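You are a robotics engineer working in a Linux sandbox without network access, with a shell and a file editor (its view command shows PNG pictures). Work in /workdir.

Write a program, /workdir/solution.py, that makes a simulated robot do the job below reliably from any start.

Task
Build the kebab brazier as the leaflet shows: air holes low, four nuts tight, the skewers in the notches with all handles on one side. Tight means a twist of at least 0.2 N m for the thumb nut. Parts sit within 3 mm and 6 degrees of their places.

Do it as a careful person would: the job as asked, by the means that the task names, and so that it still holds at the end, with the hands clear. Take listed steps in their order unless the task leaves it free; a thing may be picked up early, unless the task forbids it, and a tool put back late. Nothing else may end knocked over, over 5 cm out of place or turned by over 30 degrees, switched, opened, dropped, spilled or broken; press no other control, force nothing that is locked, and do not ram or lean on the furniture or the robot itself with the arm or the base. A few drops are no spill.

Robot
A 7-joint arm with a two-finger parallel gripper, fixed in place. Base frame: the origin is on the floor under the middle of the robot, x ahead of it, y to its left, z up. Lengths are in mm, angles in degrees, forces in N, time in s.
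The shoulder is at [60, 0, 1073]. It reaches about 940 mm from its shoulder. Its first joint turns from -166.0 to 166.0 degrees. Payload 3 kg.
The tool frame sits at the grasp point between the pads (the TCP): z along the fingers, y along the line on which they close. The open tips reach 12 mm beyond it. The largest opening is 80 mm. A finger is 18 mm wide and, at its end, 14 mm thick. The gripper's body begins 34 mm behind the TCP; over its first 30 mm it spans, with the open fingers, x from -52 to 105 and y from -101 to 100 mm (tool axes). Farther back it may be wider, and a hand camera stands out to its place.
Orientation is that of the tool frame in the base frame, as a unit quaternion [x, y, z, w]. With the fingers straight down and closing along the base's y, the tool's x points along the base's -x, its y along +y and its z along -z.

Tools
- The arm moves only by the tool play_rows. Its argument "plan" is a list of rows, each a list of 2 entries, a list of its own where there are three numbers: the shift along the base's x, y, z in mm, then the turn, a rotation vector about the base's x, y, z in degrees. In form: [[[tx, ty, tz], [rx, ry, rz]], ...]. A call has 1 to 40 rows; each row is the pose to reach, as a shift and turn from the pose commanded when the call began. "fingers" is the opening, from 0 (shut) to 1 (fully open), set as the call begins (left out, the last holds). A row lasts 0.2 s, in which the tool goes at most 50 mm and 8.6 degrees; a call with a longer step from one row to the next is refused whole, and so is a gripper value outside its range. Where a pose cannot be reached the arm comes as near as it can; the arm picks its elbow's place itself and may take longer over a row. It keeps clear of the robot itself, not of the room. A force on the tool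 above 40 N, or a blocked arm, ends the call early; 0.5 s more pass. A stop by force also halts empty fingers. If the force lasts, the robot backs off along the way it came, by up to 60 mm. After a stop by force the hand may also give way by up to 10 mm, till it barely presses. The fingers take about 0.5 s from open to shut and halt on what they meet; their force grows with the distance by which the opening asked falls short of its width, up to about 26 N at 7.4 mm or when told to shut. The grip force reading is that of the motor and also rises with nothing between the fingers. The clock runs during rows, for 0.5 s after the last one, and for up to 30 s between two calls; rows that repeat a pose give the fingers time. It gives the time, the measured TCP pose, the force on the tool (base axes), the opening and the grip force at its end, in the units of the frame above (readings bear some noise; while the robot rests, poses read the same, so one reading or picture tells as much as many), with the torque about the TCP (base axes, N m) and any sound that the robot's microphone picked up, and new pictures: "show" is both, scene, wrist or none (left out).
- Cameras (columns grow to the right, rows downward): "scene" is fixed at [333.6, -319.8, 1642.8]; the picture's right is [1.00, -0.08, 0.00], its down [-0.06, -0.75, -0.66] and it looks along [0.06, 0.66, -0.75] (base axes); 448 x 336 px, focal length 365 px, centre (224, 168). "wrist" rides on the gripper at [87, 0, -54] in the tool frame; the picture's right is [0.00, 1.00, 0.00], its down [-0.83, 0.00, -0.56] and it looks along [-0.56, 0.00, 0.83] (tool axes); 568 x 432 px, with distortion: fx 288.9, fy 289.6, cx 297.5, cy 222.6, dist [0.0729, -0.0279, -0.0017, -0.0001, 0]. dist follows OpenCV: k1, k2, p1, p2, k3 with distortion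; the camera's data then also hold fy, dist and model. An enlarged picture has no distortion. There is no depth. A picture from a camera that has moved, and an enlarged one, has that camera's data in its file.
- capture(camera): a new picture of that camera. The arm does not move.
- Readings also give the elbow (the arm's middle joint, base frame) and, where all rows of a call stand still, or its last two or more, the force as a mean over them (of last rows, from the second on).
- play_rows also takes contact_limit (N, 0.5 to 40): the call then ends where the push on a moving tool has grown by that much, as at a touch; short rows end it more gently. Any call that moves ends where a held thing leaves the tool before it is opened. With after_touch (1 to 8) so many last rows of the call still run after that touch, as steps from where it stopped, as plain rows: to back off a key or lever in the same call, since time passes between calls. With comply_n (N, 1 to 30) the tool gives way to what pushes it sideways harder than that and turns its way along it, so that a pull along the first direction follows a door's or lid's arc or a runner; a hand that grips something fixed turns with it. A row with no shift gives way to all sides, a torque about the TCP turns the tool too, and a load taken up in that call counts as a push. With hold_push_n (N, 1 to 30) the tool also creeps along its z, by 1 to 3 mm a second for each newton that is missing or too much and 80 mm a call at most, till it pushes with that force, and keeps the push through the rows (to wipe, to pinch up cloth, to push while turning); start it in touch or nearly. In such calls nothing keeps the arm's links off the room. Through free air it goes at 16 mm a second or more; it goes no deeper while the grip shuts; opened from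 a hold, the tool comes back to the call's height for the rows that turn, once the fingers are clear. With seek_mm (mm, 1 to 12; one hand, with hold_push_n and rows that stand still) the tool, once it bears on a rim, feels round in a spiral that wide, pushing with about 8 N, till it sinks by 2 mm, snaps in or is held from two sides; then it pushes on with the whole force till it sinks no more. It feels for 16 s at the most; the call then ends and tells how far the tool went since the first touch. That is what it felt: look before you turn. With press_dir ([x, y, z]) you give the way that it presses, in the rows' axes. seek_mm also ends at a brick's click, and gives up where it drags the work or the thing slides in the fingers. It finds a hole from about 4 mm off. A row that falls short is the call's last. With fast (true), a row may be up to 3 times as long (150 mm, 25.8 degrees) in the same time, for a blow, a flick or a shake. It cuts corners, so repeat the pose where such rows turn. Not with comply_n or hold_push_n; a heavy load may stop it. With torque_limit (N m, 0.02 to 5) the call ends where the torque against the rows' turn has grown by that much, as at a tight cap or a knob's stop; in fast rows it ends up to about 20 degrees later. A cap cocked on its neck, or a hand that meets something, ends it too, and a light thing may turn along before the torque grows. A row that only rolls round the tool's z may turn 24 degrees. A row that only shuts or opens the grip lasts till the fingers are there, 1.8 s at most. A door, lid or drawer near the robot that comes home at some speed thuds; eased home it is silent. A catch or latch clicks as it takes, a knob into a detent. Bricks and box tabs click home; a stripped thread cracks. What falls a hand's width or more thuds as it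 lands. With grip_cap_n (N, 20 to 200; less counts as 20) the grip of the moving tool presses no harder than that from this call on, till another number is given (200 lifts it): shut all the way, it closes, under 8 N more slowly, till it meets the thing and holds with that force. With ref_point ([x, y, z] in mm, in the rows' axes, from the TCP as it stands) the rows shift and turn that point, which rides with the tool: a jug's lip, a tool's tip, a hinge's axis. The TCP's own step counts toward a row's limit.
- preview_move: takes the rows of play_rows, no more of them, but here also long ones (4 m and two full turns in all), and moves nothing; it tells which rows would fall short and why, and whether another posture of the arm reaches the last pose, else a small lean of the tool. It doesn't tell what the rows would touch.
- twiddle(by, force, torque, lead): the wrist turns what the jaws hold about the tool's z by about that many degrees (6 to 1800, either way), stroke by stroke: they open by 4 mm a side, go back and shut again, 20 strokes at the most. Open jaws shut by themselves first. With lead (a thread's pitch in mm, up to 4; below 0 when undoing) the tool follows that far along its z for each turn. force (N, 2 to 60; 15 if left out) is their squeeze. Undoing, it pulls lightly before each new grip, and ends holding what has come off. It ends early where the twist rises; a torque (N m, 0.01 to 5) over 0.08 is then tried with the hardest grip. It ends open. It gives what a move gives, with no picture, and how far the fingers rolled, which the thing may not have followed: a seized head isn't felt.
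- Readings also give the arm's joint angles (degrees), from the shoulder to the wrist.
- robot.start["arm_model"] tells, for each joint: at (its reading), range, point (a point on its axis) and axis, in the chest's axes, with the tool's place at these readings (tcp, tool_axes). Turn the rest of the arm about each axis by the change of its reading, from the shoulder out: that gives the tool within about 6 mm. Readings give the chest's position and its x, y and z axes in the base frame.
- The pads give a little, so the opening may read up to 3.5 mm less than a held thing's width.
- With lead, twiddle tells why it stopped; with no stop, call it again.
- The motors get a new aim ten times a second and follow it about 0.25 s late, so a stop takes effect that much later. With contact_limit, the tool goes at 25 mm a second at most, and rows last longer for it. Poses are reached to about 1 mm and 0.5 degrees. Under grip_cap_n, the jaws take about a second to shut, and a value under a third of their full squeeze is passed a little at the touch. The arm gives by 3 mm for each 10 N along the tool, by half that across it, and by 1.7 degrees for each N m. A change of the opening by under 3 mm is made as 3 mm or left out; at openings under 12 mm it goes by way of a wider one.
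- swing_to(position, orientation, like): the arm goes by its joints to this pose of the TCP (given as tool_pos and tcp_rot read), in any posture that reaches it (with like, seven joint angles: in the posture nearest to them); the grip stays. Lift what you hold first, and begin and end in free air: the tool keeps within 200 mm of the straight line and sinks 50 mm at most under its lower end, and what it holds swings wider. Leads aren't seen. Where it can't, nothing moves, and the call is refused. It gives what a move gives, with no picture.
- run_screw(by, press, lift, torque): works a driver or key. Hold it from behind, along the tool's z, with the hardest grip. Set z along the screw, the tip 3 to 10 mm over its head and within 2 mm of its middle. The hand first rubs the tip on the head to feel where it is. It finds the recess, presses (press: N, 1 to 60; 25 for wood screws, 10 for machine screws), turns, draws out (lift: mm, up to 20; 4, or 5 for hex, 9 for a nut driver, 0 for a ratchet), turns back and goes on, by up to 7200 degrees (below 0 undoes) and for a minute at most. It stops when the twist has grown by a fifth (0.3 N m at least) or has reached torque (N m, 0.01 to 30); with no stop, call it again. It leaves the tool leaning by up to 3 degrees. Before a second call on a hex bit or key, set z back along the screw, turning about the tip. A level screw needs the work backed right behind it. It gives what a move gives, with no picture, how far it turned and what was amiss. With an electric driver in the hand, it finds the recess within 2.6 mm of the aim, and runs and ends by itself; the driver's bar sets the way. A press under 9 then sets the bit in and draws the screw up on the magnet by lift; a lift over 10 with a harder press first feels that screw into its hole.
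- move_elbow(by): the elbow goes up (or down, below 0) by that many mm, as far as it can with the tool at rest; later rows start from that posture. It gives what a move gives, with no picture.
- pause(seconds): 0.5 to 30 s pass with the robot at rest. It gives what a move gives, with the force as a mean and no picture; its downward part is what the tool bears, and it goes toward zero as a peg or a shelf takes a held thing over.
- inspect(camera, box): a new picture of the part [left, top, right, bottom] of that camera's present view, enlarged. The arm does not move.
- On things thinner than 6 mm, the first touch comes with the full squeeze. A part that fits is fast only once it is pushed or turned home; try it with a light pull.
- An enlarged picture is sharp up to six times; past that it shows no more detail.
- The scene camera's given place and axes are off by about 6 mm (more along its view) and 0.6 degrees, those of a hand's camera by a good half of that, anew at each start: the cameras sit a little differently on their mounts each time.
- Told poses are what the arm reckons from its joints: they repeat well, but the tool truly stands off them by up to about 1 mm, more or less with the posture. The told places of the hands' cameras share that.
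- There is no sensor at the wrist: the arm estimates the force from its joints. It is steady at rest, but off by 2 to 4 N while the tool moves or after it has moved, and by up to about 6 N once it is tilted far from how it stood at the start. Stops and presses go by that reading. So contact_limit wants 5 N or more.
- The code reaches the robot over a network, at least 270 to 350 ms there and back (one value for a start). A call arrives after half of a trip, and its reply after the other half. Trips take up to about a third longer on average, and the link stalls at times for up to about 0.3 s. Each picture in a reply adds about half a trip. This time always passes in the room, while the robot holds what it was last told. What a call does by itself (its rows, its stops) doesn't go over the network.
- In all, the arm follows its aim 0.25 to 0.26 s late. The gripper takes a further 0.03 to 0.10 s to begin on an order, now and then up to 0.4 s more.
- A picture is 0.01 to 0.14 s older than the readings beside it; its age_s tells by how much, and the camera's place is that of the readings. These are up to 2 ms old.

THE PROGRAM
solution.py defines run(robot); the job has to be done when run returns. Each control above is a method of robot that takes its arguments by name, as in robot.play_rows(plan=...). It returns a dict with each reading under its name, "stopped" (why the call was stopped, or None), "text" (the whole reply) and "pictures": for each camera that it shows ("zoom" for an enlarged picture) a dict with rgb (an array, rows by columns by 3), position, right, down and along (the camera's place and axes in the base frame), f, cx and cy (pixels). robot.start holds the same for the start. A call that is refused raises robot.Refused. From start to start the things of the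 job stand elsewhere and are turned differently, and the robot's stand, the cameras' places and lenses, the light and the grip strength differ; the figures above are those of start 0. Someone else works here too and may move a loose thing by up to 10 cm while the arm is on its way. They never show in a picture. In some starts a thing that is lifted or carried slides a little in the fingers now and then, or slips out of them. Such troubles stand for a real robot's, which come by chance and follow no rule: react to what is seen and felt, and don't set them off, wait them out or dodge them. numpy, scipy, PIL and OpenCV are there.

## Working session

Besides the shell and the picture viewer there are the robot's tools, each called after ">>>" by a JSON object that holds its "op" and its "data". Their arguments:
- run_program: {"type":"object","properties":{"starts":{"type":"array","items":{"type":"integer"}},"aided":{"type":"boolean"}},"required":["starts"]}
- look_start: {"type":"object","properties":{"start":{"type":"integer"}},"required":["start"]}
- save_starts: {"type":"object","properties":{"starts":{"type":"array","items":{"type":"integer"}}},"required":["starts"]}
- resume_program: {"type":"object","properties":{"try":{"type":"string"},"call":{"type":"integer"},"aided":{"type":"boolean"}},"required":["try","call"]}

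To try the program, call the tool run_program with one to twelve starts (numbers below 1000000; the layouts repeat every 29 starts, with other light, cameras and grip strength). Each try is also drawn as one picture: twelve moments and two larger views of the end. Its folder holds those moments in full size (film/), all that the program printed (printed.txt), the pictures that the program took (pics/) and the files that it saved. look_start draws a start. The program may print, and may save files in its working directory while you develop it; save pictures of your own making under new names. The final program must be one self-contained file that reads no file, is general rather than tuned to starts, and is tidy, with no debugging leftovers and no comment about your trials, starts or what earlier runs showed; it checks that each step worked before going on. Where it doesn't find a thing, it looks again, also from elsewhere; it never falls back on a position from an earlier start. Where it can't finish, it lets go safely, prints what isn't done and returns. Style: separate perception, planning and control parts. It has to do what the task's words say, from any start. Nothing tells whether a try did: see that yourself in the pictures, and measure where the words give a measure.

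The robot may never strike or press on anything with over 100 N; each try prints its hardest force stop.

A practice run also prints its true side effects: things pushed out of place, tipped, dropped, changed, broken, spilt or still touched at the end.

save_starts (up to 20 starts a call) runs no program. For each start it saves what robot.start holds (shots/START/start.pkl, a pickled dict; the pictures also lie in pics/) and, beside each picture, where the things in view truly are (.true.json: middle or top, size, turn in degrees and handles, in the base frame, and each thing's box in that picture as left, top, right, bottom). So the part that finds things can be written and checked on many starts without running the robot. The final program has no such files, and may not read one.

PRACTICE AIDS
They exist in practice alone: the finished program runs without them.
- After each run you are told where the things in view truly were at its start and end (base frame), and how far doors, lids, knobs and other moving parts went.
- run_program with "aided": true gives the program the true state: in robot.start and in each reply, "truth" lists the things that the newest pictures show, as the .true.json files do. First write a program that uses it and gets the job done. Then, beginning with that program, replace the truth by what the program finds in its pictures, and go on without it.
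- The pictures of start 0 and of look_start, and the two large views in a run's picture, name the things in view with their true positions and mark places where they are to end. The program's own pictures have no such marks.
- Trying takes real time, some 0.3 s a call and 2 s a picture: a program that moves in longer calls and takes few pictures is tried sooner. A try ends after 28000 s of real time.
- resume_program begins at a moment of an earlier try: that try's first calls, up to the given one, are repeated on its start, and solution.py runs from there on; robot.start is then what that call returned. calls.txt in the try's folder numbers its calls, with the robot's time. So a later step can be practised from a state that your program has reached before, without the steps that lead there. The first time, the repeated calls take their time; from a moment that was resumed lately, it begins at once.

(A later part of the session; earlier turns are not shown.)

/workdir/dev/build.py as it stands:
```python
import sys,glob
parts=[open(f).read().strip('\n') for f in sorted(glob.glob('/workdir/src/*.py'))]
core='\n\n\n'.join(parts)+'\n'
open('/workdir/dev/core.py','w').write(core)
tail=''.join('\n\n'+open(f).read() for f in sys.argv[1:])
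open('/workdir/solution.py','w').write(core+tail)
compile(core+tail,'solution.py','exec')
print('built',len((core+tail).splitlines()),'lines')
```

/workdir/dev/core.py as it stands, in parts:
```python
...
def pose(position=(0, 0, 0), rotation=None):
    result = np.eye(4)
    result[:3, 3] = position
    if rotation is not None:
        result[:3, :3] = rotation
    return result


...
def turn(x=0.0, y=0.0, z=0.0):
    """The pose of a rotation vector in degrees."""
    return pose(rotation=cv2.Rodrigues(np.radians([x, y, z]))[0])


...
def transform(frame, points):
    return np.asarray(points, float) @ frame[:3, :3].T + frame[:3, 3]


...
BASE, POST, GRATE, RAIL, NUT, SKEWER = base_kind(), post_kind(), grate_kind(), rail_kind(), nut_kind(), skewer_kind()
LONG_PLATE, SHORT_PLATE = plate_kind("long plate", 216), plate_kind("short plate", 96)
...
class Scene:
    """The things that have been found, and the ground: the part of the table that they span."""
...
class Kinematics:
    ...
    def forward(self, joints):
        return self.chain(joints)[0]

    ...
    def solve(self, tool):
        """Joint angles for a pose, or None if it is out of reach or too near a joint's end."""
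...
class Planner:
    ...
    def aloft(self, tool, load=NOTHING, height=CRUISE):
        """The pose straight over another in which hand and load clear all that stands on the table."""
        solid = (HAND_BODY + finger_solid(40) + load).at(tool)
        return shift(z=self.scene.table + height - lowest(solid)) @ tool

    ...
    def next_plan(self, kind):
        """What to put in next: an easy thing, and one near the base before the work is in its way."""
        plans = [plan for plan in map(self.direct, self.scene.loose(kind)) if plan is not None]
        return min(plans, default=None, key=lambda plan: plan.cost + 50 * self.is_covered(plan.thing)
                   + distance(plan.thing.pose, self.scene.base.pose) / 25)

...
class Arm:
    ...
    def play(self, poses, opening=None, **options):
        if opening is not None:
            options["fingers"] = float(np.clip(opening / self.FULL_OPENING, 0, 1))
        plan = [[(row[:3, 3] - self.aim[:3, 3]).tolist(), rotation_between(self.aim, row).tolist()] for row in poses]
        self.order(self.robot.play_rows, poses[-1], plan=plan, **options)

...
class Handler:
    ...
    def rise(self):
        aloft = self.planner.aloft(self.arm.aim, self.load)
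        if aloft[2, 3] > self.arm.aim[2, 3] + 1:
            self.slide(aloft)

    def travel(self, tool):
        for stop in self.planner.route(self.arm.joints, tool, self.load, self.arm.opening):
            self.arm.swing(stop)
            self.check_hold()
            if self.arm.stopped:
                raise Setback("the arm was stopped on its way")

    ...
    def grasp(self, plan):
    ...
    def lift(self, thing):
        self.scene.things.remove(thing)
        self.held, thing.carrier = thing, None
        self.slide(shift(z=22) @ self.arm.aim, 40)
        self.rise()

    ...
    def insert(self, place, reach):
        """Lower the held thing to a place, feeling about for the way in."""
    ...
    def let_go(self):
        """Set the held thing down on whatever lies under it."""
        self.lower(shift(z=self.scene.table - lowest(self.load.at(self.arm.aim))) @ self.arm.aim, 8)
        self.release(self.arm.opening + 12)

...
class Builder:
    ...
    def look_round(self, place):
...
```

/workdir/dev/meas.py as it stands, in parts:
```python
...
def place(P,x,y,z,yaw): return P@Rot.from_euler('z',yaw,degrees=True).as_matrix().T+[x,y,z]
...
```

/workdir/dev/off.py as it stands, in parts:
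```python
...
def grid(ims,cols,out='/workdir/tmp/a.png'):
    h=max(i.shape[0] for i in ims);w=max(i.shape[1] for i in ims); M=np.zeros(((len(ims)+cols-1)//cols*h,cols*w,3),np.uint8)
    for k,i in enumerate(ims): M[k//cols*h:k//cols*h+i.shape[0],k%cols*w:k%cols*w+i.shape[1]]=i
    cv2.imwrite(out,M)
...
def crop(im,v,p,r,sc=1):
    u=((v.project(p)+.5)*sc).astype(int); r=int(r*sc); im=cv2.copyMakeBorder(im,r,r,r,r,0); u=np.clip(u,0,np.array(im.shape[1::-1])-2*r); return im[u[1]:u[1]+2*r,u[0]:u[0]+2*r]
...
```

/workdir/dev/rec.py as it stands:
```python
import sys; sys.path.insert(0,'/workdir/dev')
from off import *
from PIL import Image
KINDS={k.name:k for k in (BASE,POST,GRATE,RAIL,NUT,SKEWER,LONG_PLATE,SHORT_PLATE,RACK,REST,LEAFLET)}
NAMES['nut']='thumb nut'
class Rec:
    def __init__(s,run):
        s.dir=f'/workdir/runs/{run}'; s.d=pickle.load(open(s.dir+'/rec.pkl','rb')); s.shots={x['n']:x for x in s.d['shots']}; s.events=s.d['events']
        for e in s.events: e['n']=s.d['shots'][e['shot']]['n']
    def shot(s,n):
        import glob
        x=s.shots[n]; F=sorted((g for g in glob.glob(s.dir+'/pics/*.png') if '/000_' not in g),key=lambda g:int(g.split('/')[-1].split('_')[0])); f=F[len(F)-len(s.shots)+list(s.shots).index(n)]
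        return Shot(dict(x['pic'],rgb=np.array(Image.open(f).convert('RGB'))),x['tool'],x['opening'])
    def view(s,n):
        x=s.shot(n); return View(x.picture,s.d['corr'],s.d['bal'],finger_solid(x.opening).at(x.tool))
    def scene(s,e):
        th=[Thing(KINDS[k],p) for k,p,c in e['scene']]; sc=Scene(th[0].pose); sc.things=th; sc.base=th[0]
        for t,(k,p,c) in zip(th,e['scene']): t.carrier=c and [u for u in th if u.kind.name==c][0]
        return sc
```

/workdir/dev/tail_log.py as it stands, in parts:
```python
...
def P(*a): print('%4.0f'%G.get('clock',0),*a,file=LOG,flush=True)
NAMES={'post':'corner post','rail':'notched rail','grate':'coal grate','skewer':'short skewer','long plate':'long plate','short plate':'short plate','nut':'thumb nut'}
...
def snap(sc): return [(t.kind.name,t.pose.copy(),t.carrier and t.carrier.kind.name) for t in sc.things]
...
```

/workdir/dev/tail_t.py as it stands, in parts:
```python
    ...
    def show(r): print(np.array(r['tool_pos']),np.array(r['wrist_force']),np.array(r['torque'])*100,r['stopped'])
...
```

View /workdir/tmp/a.png

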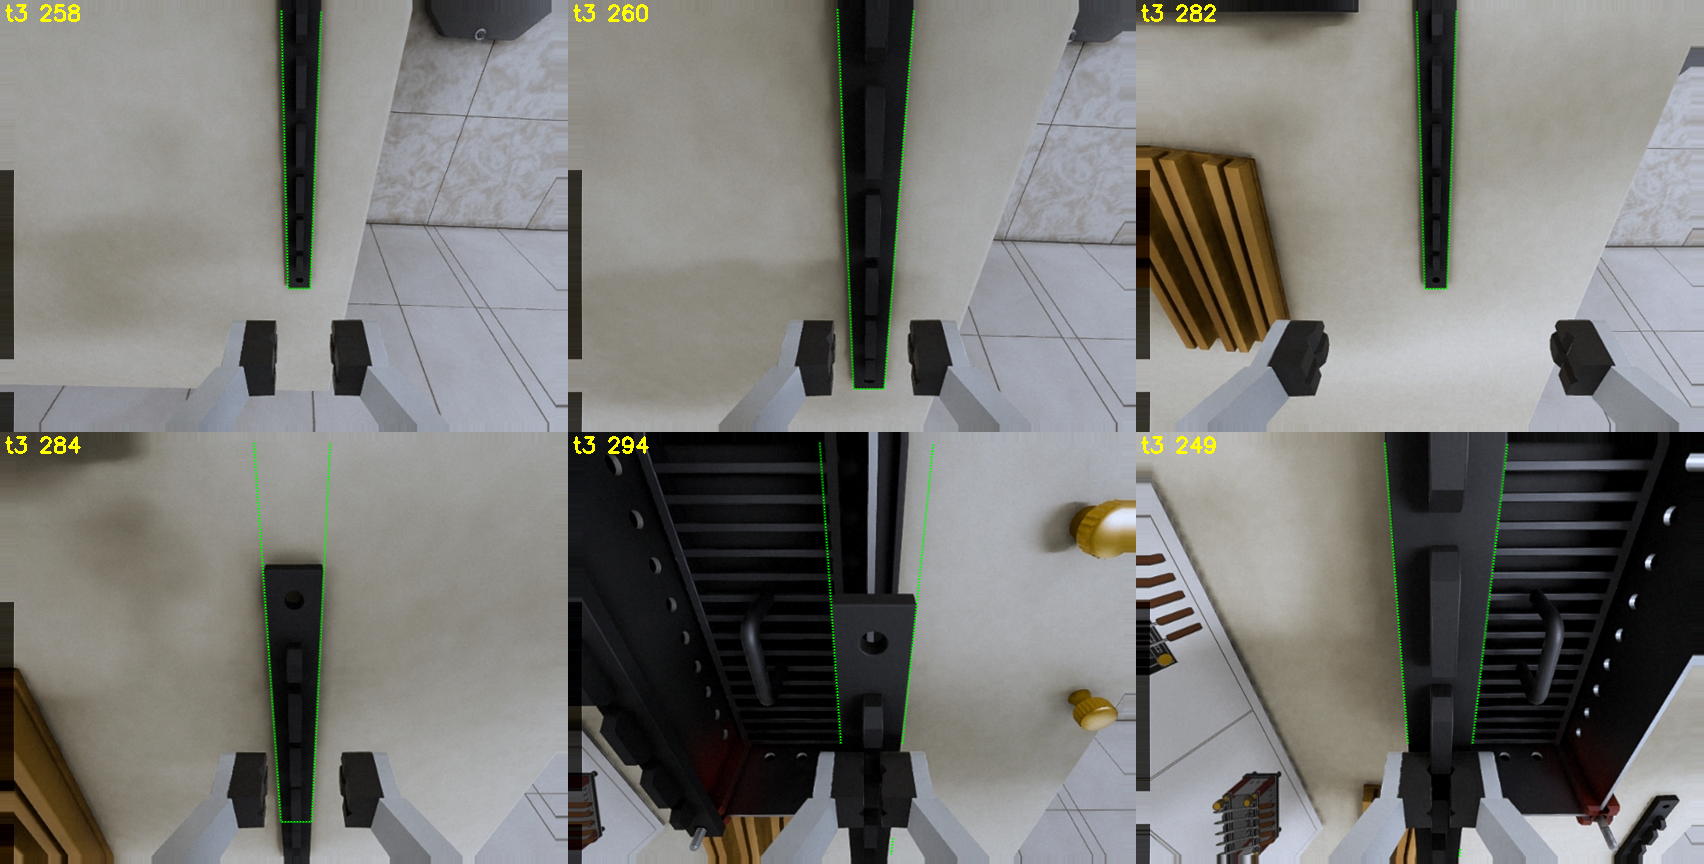

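View /workdir/tmp/b.png

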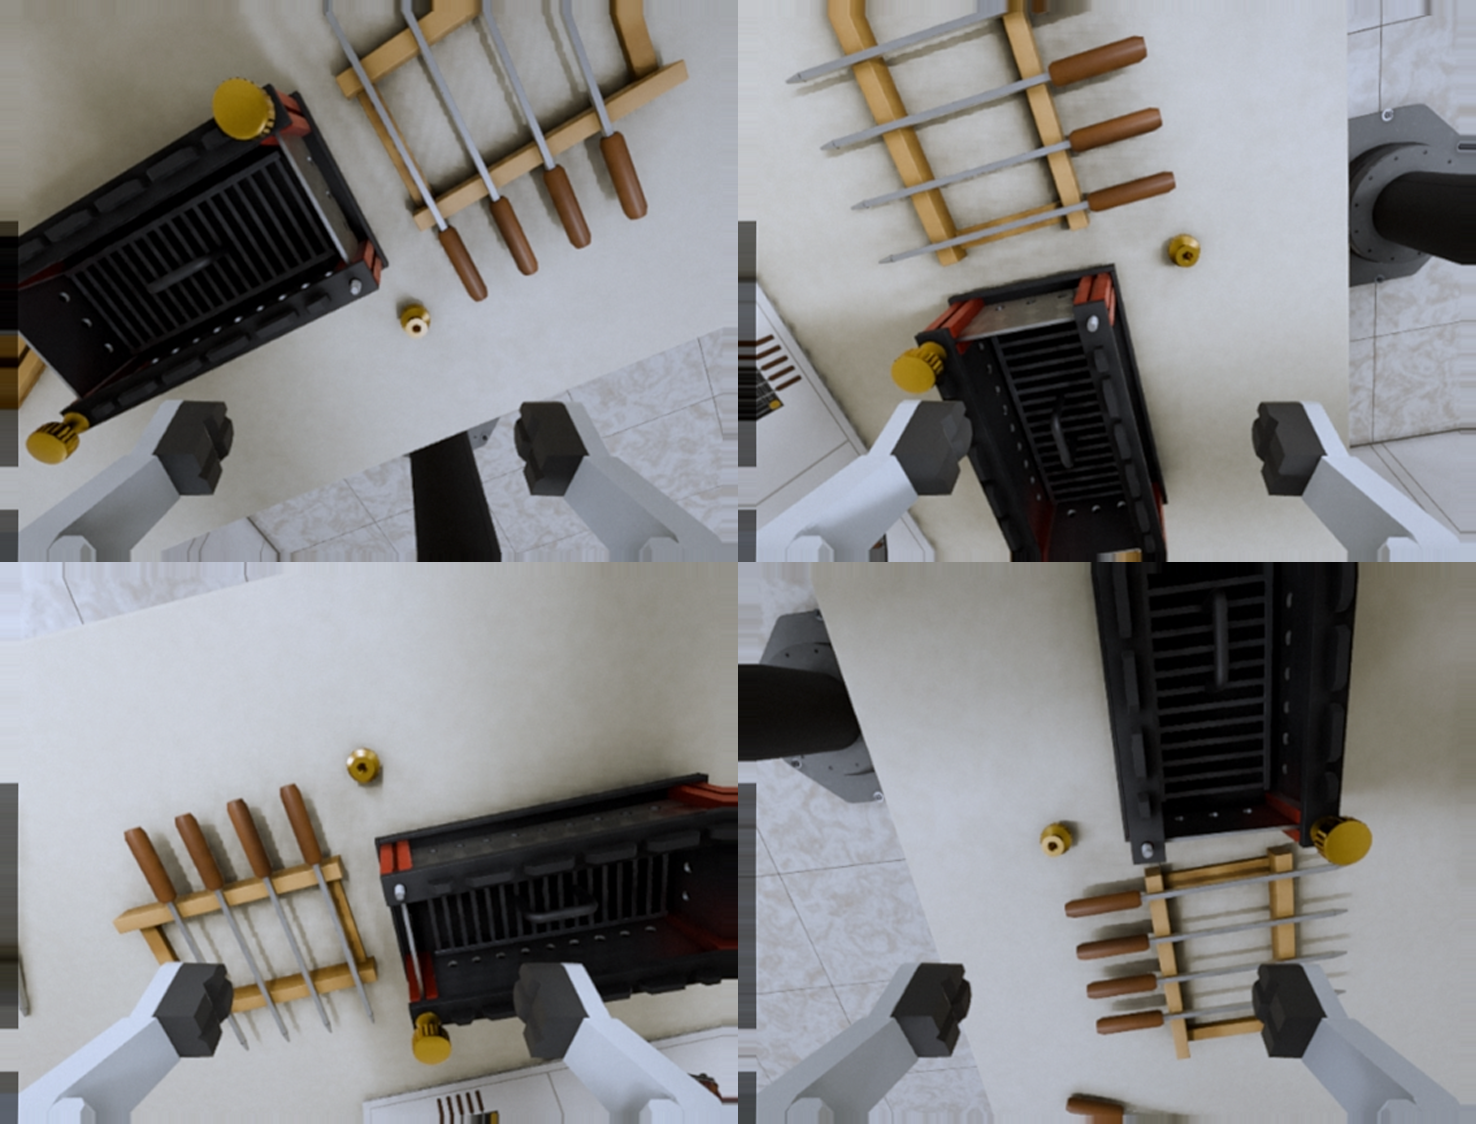

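```bash
cd /workdir
cat > dev/tail_drops.py <<'E'
def build(self):
    rng=np.random.default_rng(int(abs(self.scene.base.pose[0,3])*10)); h=self.handler; REC['drops']=[]
    for kind in (LONG_PLATE,SHORT_PLATE,POST,RAIL,SHORT_PLATE,LONG_PLATE,NUT,POST,NUT,SKEWER,GRATE,POST,RAIL,NUT,SKEWER):
        try:
            plan=self.planner.next_plan(kind)
            if plan is None: continue
            h.grasp(plan); h.lift(plan.thing); share=rng.uniform(0,.8)
            goal=self.planner.aloft(plan.place.tool,h.load); j=self.arm.kinematics.solve(goal)
            tool=self.arm.kinematics.forward(self.arm.joints+(j-self.arm.joints)*share)@turn(rng.normal()*5,rng.normal()*8)
            h.travel(self.planner.aloft(tool,h.load)); place=h.held.centre; h.held=None
            side=transform(turn(z=rng.uniform(0,360)),(12,0,0))
            self.arm.play([pose(side*k)@self.arm.aim for k in (1,2,3)],opening=80)
            first=len(REC['shots']); self.look_round(place)
            REC['drops'].append(dict(kind=kind.name,place=place,shots=[s['n'] for s in REC['shots'][first:]],scene=snap(self.scene),ground=self.scene.ground))
            P('DROP',kind.name,place,[(t['centre'],t['yaw'],t.get('tilt')) for t in G.get('truth') or [] if t['name']==NAMES[kind.name]])
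        except Setback as s:
            P('SETBACK',s)
            if h.held is not None: h.let_go()
            h.rise()
            if plan.thing in self.scene.things: self.scene.things.remove(plan.thing)
Builder.build=build
E
python3 dev/build.py dev/tail_log.py dev/tail_drops.py
```

```text
built 2000 lines
```

>>> {"op": "run_program", "data": {"starts": [0,1,8,10,13,16], "aided": true}}

```text
start 0: the program ran to its end; ended at 681 s after 395 calls; force stops 0; side effects: manghal post1 was dropped, not set down; manghal rail2 was dropped, not set down; manghal end2 was dropped, not set down; manghal post2 was dropped, not set down; manghal skewer1 was dropped, not set down; manghal nut1 was dropped, not set down; picture: runs/028_start0/film.png
truly, at the start (base frame, mm): corner post middle [287.0, 336.0, 771.0], turned -158.0 degrees; corner post middle [423.0, 654.0, 771.0], turned -127.0 degrees; corner post middle [183.0, 349.0, 771.0], turned -143.0 degrees; corner post middle [464.0, 529.0, 771.0], turned 22.0 degrees; long plate middle [212.0, 778.0, 775.0], turned -50.0 degrees; short plate middle [139.0, 800.0, 775.0], turned -50.0 degrees; notched rail middle [4.0, 521.0, 749.0], turned -48.0 degrees; long plate middle [244.0, 805.0, 775.0], turned -50.0 degrees; short plate middle [222.0, 702.0, 775.0], turned -50.0 degrees; notched rail middle [51.0, 549.0, 749.0], turned -47.0 degrees; coal grate middle [103.0, 623.0, 766.0], turned -36.0 degrees; short skewer middle [498.0, 275.0, 764.0], turned -46.0 degrees; short skewer middle [696.0, 111.0, 746.0], turned -28.0 degrees; short skewer middle [592.0, 257.0, 764.0], turned -47.0 degrees; short skewer middle [623.0, 225.0, 764.0], turned -47.0 degrees; short skewer middle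 [653.0, 193.0, 764.0], turned -47.0 degrees
truly, at the end (base frame, mm): corner post middle [344.0, 359.0, 765.0], turned -135.0 degrees; corner post middle [486.0, 618.0, 751.0], turned -7.0 degrees; corner post middle [183.0, 349.0, 771.0], turned -143.0 degrees; corner post middle [468.0, 515.0, 751.0], turned -171.0 degrees; long plate middle [304.0, 696.0, 760.0], turned -30.0 degrees; short plate middle [220.0, 753.0, 779.0], turned -16.0 degrees; notched rail middle [208.0, 493.0, 749.0], turned -110.0 degrees; long plate middle [398.0, 621.0, 752.0], turned -53.0 degrees; short plate middle [323.0, 618.0, 763.0], turned -24.0 degrees; notched rail middle [205.0, 469.0, 769.0], turned -36.0 degrees; coal grate middle [302.0, 524.0, 790.0], turned -33.0 degrees; short skewer middle [459.0, 339.0, 747.0], turned -54.0 degrees; short skewer middle [696.0, 111.0, 746.0], turned -28.0 degrees; short skewer middle [469.0, 402.0, 769.0], turned -47.0 degrees; short skewer middle [623.0, 225.0, 764.0], turned -47.0 degrees; short skewer middle [653.0, 193.0, 764.0], turned -47.0 degrees

start 1: the program ran to its end; ended at 568 s after 332 calls; force stops 0; side effects: manghal rail2 was dropped, not set down; manghal nut3 was dropped, not set down; manghal post4 was dropped, not set down; manghal skewer3 was dropped, not set down; manghal post3 was dropped, not set down; manghal grate was dropped, not set down; picture: runs/028_start1/film.png
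truly, at the start (base frame, mm): corner post middle [562.0, 615.0, 771.0], turned -60.0 degrees; corner post middle [580.0, 106.0, 771.0], turned 66.0 degrees; corner post middle [512.0, 313.0, 771.0], turned -76.0 degrees; corner post middle [300.0, 449.0, 771.0], turned 48.0 degrees; long plate middle [394.0, 706.0, 775.0], turned -37.0 degrees; short plate middle [317.0, 710.0, 775.0], turned -37.0 degrees; notched rail middle [166.0, 485.0, 749.0], turned -47.0 degrees; long plate middle [419.0, 739.0, 775.0], turned -37.0 degrees; short plate middle [420.0, 634.0, 775.0], turned -37.0 degrees; notched rail middle [165.0, 557.0, 749.0], turned -46.0 degrees; coal grate middle [279.0, 588.0, 766.0], turned -52.0 degrees; short skewer middle [701.0, 279.0, 766.0], turned -37.0 degrees; short skewer middle [772.0, 278.0, 764.0], turned -36.0 degrees; short skewer middle [808.0, 252.0, 764.0], turned -36.0 degrees; short skewer middle [887.0, 101.0, 746.0], turned -56.0 degrees; short skewer middle [879.0, 200.0, 764.0], turned -36.0 degrees
truly, at the end (base frame, mm): corner post middle [560.0, 625.0, 771.0], turned -87.0 degrees; corner post middle [580.0, 106.0, 771.0], turned 66.0 degrees; corner post middle [627.0, 426.0, 773.0], turned -135.0 degrees; corner post middle [501.0, 563.0, 761.0], turned 92.0 degrees; long plate middle [496.0, 574.0, 752.0], turned 2.0 degrees; short plate middle [321.0, 715.0, 775.0], turned -36.0 degrees; notched rail middle [377.0, 534.0, 749.0], turned -73.0 degrees; long plate middle [412.0, 714.0, 761.0], turned -36.0 degrees; short plate middle [598.0, 510.0, 759.0], turned -112.0 degrees; notched rail middle [273.0, 520.0, 751.0], turned -42.0 degrees; coal grate middle [376.0, 558.0, 783.0], turned -59.0 degrees; short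 skewer middle [701.0, 279.0, 766.0], turned -37.0 degrees; short skewer middle [670.0, 387.0, 767.0], turned -89.0 degrees; short skewer middle [565.0, 435.0, 774.0], turned -44.0 degrees; short skewer middle [887.0, 101.0, 746.0], turned -56.0 degrees; short skewer middle [879.0, 200.0, 764.0], turned -36.0 degrees

start 8: the program ran to its end; ended at 685 s after 397 calls; force stops 0; side effects: manghal end1 was dropped, not set down; manghal post4 was dropped, not set down; manghal nut3 was dropped, not set down; manghal nut1 was dropped, not set down; manghal post3 was dropped, not set down; manghal side1 was dropped, not set down; picture: runs/028_start8/film.png
truly, at the start (base frame, mm): corner post middle [588.0, 608.0, 771.0], turned -98.0 degrees; corner post middle [412.0, 480.0, 771.0], turned 122.0 degrees; corner post middle [513.0, 343.0, 771.0], turned 117.0 degrees; corner post middle [679.0, 511.0, 771.0], turned 112.0 degrees; long plate middle [420.0, 691.0, 775.0], turned -43.0 degrees; short plate middle [345.0, 704.0, 775.0], turned -43.0 degrees; notched rail middle [180.0, 566.0, 749.0], turned -43.0 degrees; long plate middle [449.0, 721.0, 775.0], turned -43.0 degrees; short plate middle [438.0, 616.0, 775.0], turned -43.0 degrees; notched rail middle [258.0, 549.0, 749.0], turned -45.0 degrees; coal grate middle [315.0, 596.0, 766.0], turned -45.0 degrees; short skewer middle [746.0, 247.0, 764.0], turned -44.0 degrees; short skewer middle [778.0, 216.0, 764.0], turned -44.0 degrees; short skewer middle [612.0, 238.0, 746.0], turned -44.0 degrees; short skewer middle [827.0, 176.0, 764.0], turned -46.0 degrees; short skewer middle [872.0, 124.0, 764.0], turned -44.0 degrees
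truly, at the end (base frame, mm): corner post middle [588.0, 608.0, 771.0], turned -98.0 degrees; corner post middle [378.0, 483.0, 755.0], turned 111.0 degrees; corner post middle [576.0, 287.0, 751.0], turned 153.0 degrees; corner post middle [620.0, 504.0, 774.0], turned 45.0 degrees; long plate middle [466.0, 630.0, 785.0], turned -42.0 degrees; notched rail middle [249.0, 589.0, 752.0], turned -45.0 degrees; long plate middle [524.0, 480.0, 766.0], turned -53.0 degrees; short plate middle [579.0, 498.0, 763.0], turned -76.0 degrees; notched rail middle [257.0, 549.0, 749.0], turned -45.0 degrees; coal grate middle [486.0, 543.0, 792.0], turned -42.0 degrees; short skewer middle [656.0, 383.0, 770.0], turned -45.0 degrees; short skewer middle [726.0, 305.0, 747.0], turned -44.0 degrees; short skewer middle [609.0, 241.0, 747.0], turned -44.0 degrees; short skewer middle [827.0, 176.0, 764.0], turned -46.0 degrees; short skewer middle [873.0, 124.0, 764.0], turned -44.0 degrees; thumb nut middle [682.0, 233.0, 753.0], turned 92.0 degrees

start 10: the program ran to its end; ended at 699 s after 414 calls; force stops 0; side effects: manghal nut1 was dropped, not set down; manghal rail1 was dropped, not set down; manghal nut2 was dropped, not set down; manghal skewer2 was dropped, not set down; manghal grate was dropped, not set down; manghal post4 was dropped, not set down; picture: runs/028_start10/film.png
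truly, at the start (base frame, mm): corner post middle [457.0, 560.0, 771.0], turned 115.0 degrees; corner post middle [656.0, 512.0, 771.0], turned -118.0 degrees; corner post middle [502.0, 288.0, 771.0], turned -165.0 degrees; corner post middle [680.0, 473.0, 771.0], turned 61.0 degrees; long plate middle [386.0, 709.0, 775.0], turned -50.0 degrees; short plate middle [313.0, 731.0, 775.0], turned -50.0 degrees; notched rail middle [273.0, 383.0, 749.0], turned 139.0 degrees; long plate middle [418.0, 736.0, 775.0], turned -50.0 degrees; short plate middle [395.0, 633.0, 775.0], turned -50.0 degrees; notched rail middle [227.0, 510.0, 749.0], turned -45.0 degrees; coal grate middle [285.0, 559.0, 766.0], turned -49.0 degrees; short skewer middle [850.0, 217.0, 766.0], turned 144.0 degrees; short skewer middle [740.0, 224.0, 764.0], turned -41.0 degrees; short skewer middle [792.0, 13.0, 746.0], turned 131.0 degrees; short skewer middle [639.0, 260.0, 746.0], turned -49.0 degrees; short skewer middle [840.0, 138.0, 764.0], turned -41.0 degrees
truly, at the end (base frame, mm): corner post middle [457.0, 561.0, 771.0], turned 118.0 degrees; corner post middle [607.0, 368.0, 769.0], turned 149.0 degrees; corner post middle [537.0, 231.0, 751.0], turned -168.0 degrees; corner post middle [742.0, 469.0, 751.0], turned 99.0 degrees; long plate middle [523.0, 464.0, 768.0], turned -19.0 degrees; short plate middle [550.0, 629.0, 741.0], turned -137.0 degrees; notched rail middle [373.0, 398.0, 749.0], turned 130.0 degrees; long plate middle [421.0, 672.0, 761.0], turned -48.0 degrees; short plate middle [562.0, 407.0, 765.0], turned -112.0 degrees; notched rail middle [424.0, 412.0, 749.0], turned -47.0 degrees; coal grate middle [502.0, 449.0, 794.0], turned -50.0 degrees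; short skewer middle [850.0, 217.0, 766.0], turned 144.0 degrees; short skewer middle [707.0, 288.0, 759.0], turned -43.0 degrees; short skewer middle [792.0, 13.0, 746.0], turned 131.0 degrees; short skewer middle [541.0, 395.0, 781.0], turned -50.0 degrees; short skewer middle [840.0, 138.0, 764.0], turned -41.0 degrees

start 13: the program ran to its end; ended at 668 s after 385 calls; force stops 0; side effects: manghal rail2 was dropped, not set down; manghal post3 was dropped, not set down; manghal skewer3 was dropped, not set down; manghal skewer4 was dropped, not set down; manghal nut3 was dropped, not set down; manghal rail1 was dropped, not set down; picture: runs/028_start13/film.png
truly, at the start (base frame, mm): corner post middle [347.0, 425.0, 771.0], turned -71.0 degrees; corner post middle [522.0, 368.0, 771.0], turned 55.0 degrees; corner post middle [410.0, 486.0, 771.0], turned -42.0 degrees; corner post middle [356.0, 521.0, 771.0], turned 4.0 degrees; long plate middle [409.0, 716.0, 775.0], turned -45.0 degrees; short plate middle [334.0, 732.0, 775.0], turned -45.0 degrees; notched rail middle [139.0, 574.0, 749.0], turned -44.0 degrees; long plate middle [439.0, 745.0, 775.0], turned -45.0 degrees; short plate middle [424.0, 641.0, 775.0], turned -45.0 degrees; notched rail middle [186.0, 630.0, 749.0], turned -48.0 degrees; coal grate middle [280.0, 650.0, 766.0], turned -44.0 degrees; short skewer middle [701.0, 362.0, 764.0], turned -47.0 degrees; short skewer middle [891.0, 146.0, 746.0], turned -50.0 degrees; short skewer middle [761.0, 298.0, 764.0], turned -47.0 degrees; short skewer middle [791.0, 266.0, 764.0], turned -47.0 degrees; short skewer middle [828.0, 156.0, 746.0], turned 134.0 degrees
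truly, at the end (base frame, mm): corner post middle [347.0, 425.0, 771.0], turned -71.0 degrees; corner post middle [714.0, 417.0, 755.0], turned -26.0 degrees; corner post middle [528.0, 465.0, 776.0], turned 135.0 degrees; corner post middle [355.0, 521.0, 771.0], turned 4.0 degrees; long plate middle [485.0, 527.0, 764.0], turned -45.0 degrees; short plate middle [335.0, 733.0, 775.0], turned -45.0 degrees; notched rail middle [492.0, 580.0, 775.0], turned -46.0 degrees; long plate middle [526.0, 485.0, 764.0], turned -45.0 degrees; short plate middle [607.0, 574.0, 754.0], turned -45.0 degrees; notched rail middle [300.0, 607.0, 749.0], turned -35.0 degrees; coal grate middle [383.0, 613.0, 809.0], turned -37.0 degrees; short skewer middle [701.0, 362.0, 764.0], turned -47.0 degrees; short skewer middle [891.0, 146.0, 746.0], turned -50.0 degrees; short skewer middle [618.0, 450.0, 770.0], turned -57.0 degrees; short skewer middle [691.0, 415.0, 746.0], turned 172.0 degrees; short skewer middle [828.0, 156.0, 746.0], turned 134.0 degrees

start 16: the program ran to its end; ended at 643 s after 378 calls; force stops 0; side effects: manghal nut2 was dropped, not set down; manghal post4 was dropped, not set down; manghal side2 was dropped, not set down; manghal post3 was dropped, not set down; manghal skewer3 was dropped, not set down; manghal side1 was dropped, not set down; picture: runs/028_start16/film.png
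truly, at the start (base frame, mm): corner post middle [404.0, 297.0, 771.0], turned 173.0 degrees; corner post middle [488.0, 159.0, 771.0], turned -101.0 degrees; corner post middle [401.0, 229.0, 771.0], turned 47.0 degrees; corner post middle [613.0, 455.0, 771.0], turned -12.0 degrees; long plate middle [314.0, 709.0, 775.0], turned -36.0 degrees; short plate middle [237.0, 712.0, 775.0], turned -36.0 degrees; notched rail middle [102.0, 484.0, 749.0], turned -50.0 degrees; long plate middle [338.0, 743.0, 775.0], turned -36.0 degrees; short plate middle [341.0, 637.0, 775.0], turned -36.0 degrees; notched rail middle [167.0, 516.0, 749.0], turned -52.0 degrees; coal grate middle [215.0, 608.0, 766.0], turned -50.0 degrees; short skewer middle [630.0, 268.0, 764.0], turned -47.0 degrees; short skewer middle [660.0, 236.0, 764.0], turned -47.0 degrees; short skewer middle [690.0, 204.0, 764.0], turned -47.0 degrees; short skewer middle [722.0, 128.0, 768.0], turned -52.0 degrees; short skewer middle [814.0, 51.0, 746.0], turned -70.0 degrees
truly, at the end (base frame, mm): corner post middle [459.0, 490.0, 789.0], turned -72.0 degrees; corner post middle [488.0, 159.0, 771.0], turned -101.0 degrees; corner post middle [378.0, 376.0, 751.0], turned 14.0 degrees; corner post middle [556.0, 545.0, 751.0], turned -140.0 degrees; long plate middle [378.0, 674.0, 761.0], turned -31.0 degrees; short plate middle [264.0, 652.0, 753.0], turned -34.0 degrees; notched rail middle [347.0, 520.0, 768.0], turned -45.0 degrees; long plate middle [404.0, 728.0, 756.0], turned -39.0 degrees; short plate middle [482.0, 577.0, 755.0], turned 157.0 degrees; notched rail middle [199.0, 507.0, 749.0], turned -51.0 degrees; coal grate middle [298.0, 548.0, 784.0], turned -34.0 degrees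; short skewer middle [628.0, 269.0, 764.0], turned -37.0 degrees; short skewer middle [620.0, 307.0, 746.0], turned -51.0 degrees; short skewer middle [673.0, 226.0, 764.0], turned 133.0 degrees; short skewer middle [722.0, 128.0, 768.0], turned -52.0 degrees; short skewer middle [814.0, 51.0, 746.0], turned -70.0 degrees
```

```bash
cd /workdir; cat > tmp/v2.py <<'E'
import sys; sys.path.insert(0,'/workdir/dev')
from rec import *
ims=[]
for s in (0,1,8,10,13,16):
    R=Rec(f'028_start{s}')
    for i,d in enumerate(R.d['drops']):
        if d['kind'] in sys.argv[1].split(','):
            v=R.view(d['shots'][int(sys.argv[2])]); im=crop(show(v,1),v,np.r_[d['place'][:2],750],160); cv2.putText(im,f'{s}:{i}',(5,20),0,.7,(0,255,255),2); ims.append(im)
grid(ims,6)
E
python3 tmp/v2.py "long plate,short plate" 0; grep -h "SETBACK\|Error" runs/028*/out.txt | cut -c1-120
```

```text
 422 SETBACK the nut is not where it was
 247 SETBACK the short plate is not where it was
 337 SETBACK the post is not where it was
 344 SETBACK the nut is not where it was
 523 SETBACK the nut is not where it was
 264 SETBACK there is no free way for the arm
 541 SETBACK the hand did not get round the post
 333 SETBACK the nut is not where it was
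 599 SETBACK the hand did not get round the nut
 601 SETBACK the hand did not get round the rail
```

View /workdir/tmp/a.png

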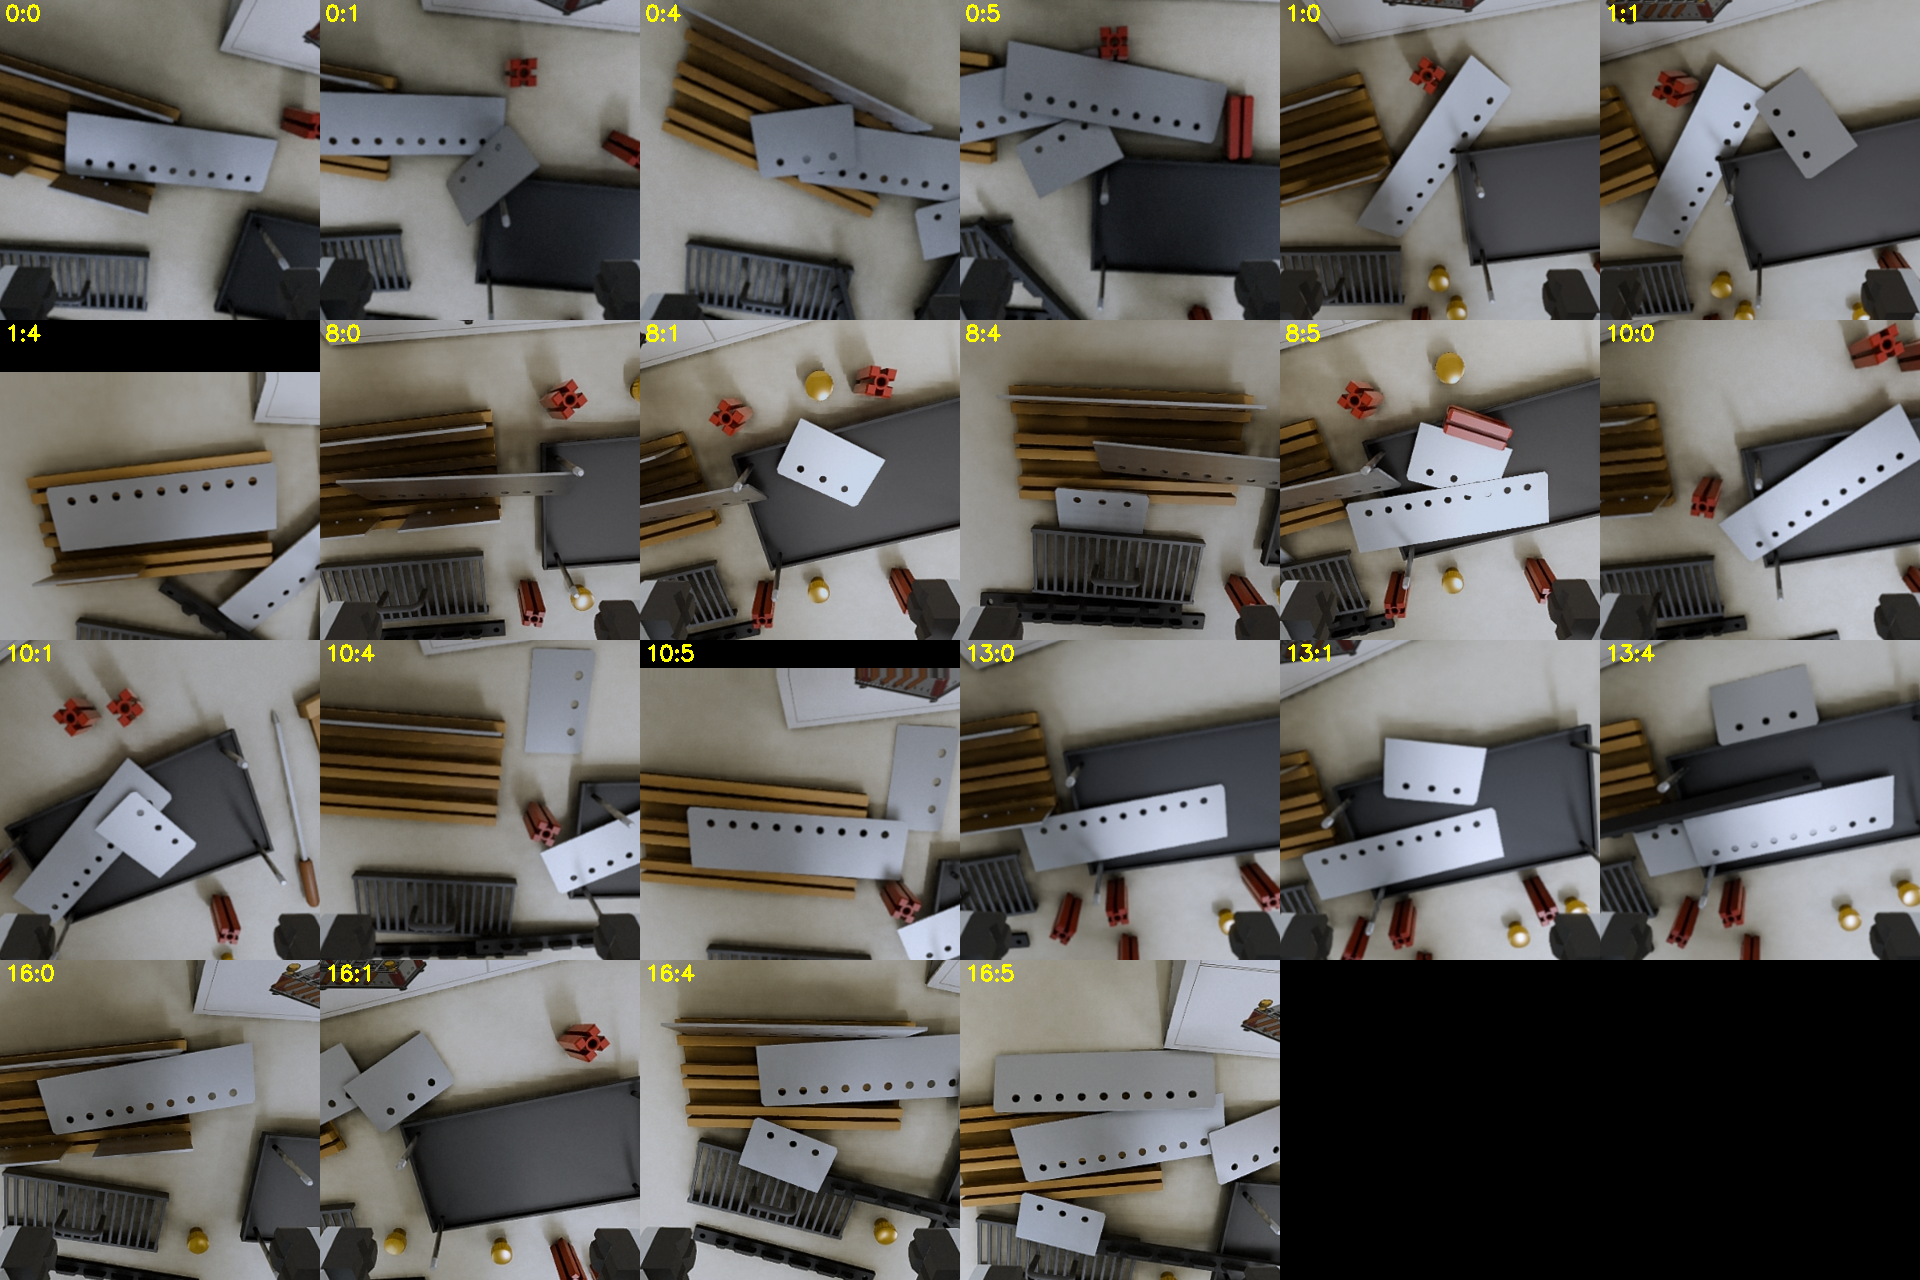

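```bash
cd /workdir; sed -i 's/np.r_\[d\[.place.\]\[:2\],750\],160)/np.r_[d["place"][:2],750],120)/; s/grid(ims,6)/grid(ims,8)/' tmp/v2.py; python3 tmp/v2.py "post,nut,rail,grate" 0
```

```text
(no output)
```

View /workdir/tmp/a.png

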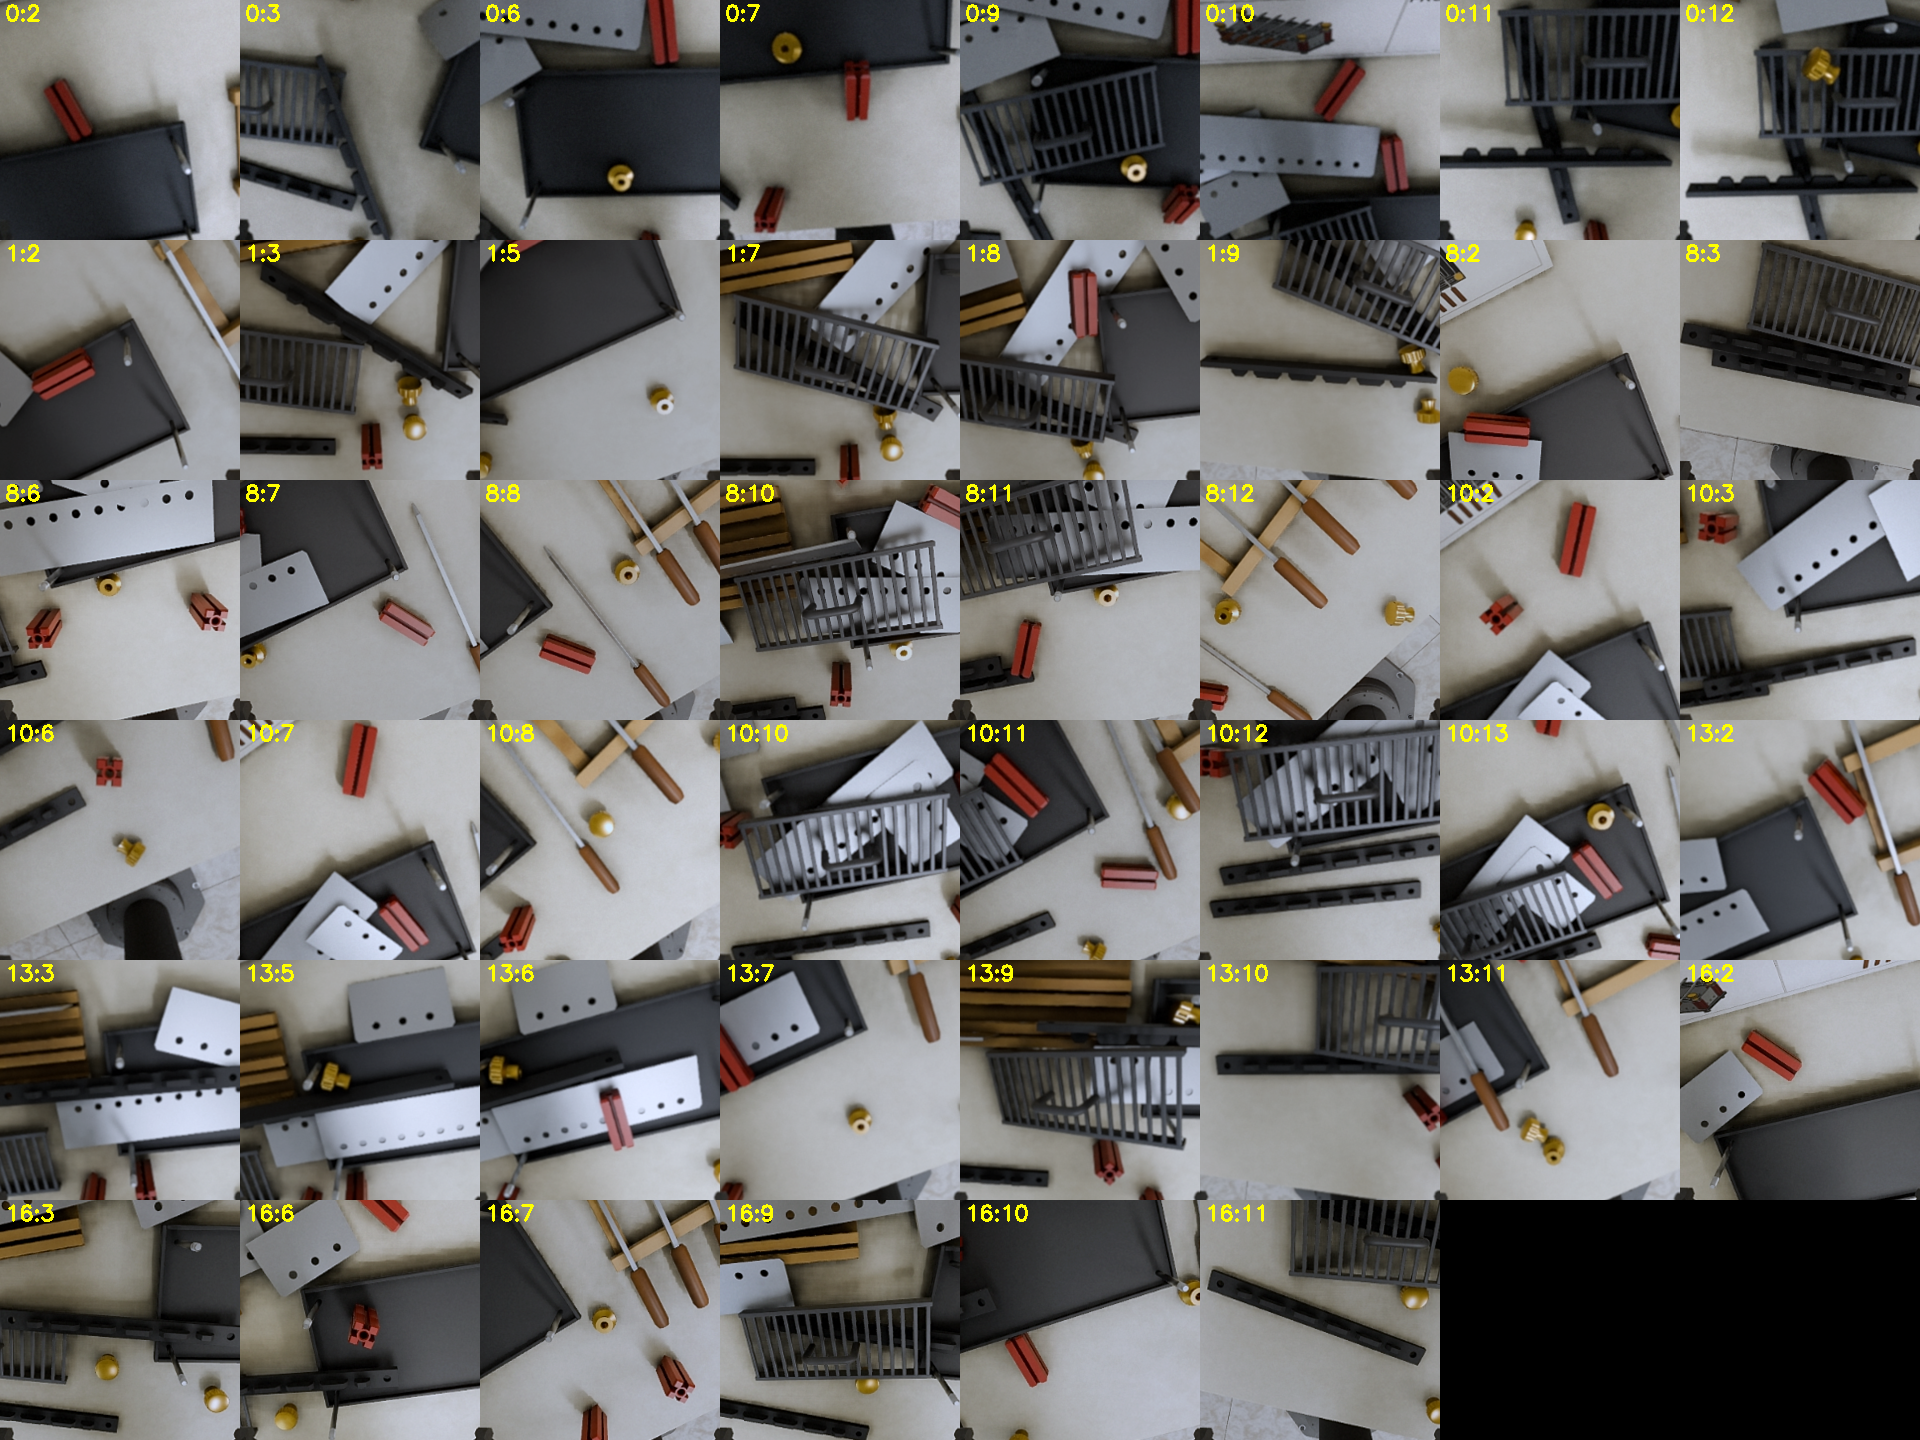

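```bash
cd /workdir; cat dev/ed.py
python3 - <<'E'
import sys; sys.path.insert(0,'/workdir/dev')
from rec import *
R=Rec('028_start10'); d=R.d['drops'][7]; ims=[]
for n in d['shots']:
    v=R.view(n); T=[t for t in R.shots[n]['truth'] if t['name']=='corner post' and t['tilt']>45]
    for t in T[:2]: ims.append(crop(show(v,5),v,np.array(t['centre']),45,5))
print(T)
grid(ims,4)
E
```

```text
def sub(f,a,b,n=1):
    f='/workdir/src/'+f if '/' not in f else f
    s=open(f).read(); assert a in s,(f,a); open(f,'w').write(s.replace(a,b,n))
def between(f,a,b,new):
    f='/workdir/src/'+f if '/' not in f else f
    s=open(f).read(); i=s.index(a); j=s.index(b,i) if b else len(s); open(f,'w').write(s[:i]+new+s[j:])
[{'name': 'corner post', 'centre': [607.0, 368.0, 769.0], 'size': [22.0, 22.0, 62.0], 'yaw': 149.0, 'tilt': 90, 'foot_top_z': [758.0, 780.0]}, {'name': 'corner post', 'centre': [742.0, 469.0, 751.0], 'size': [22.0, 22.0, 62.0], 'yaw': 99.0, 'tilt': 90, 'foot_top_z': [740.0, 762.0]}]
```

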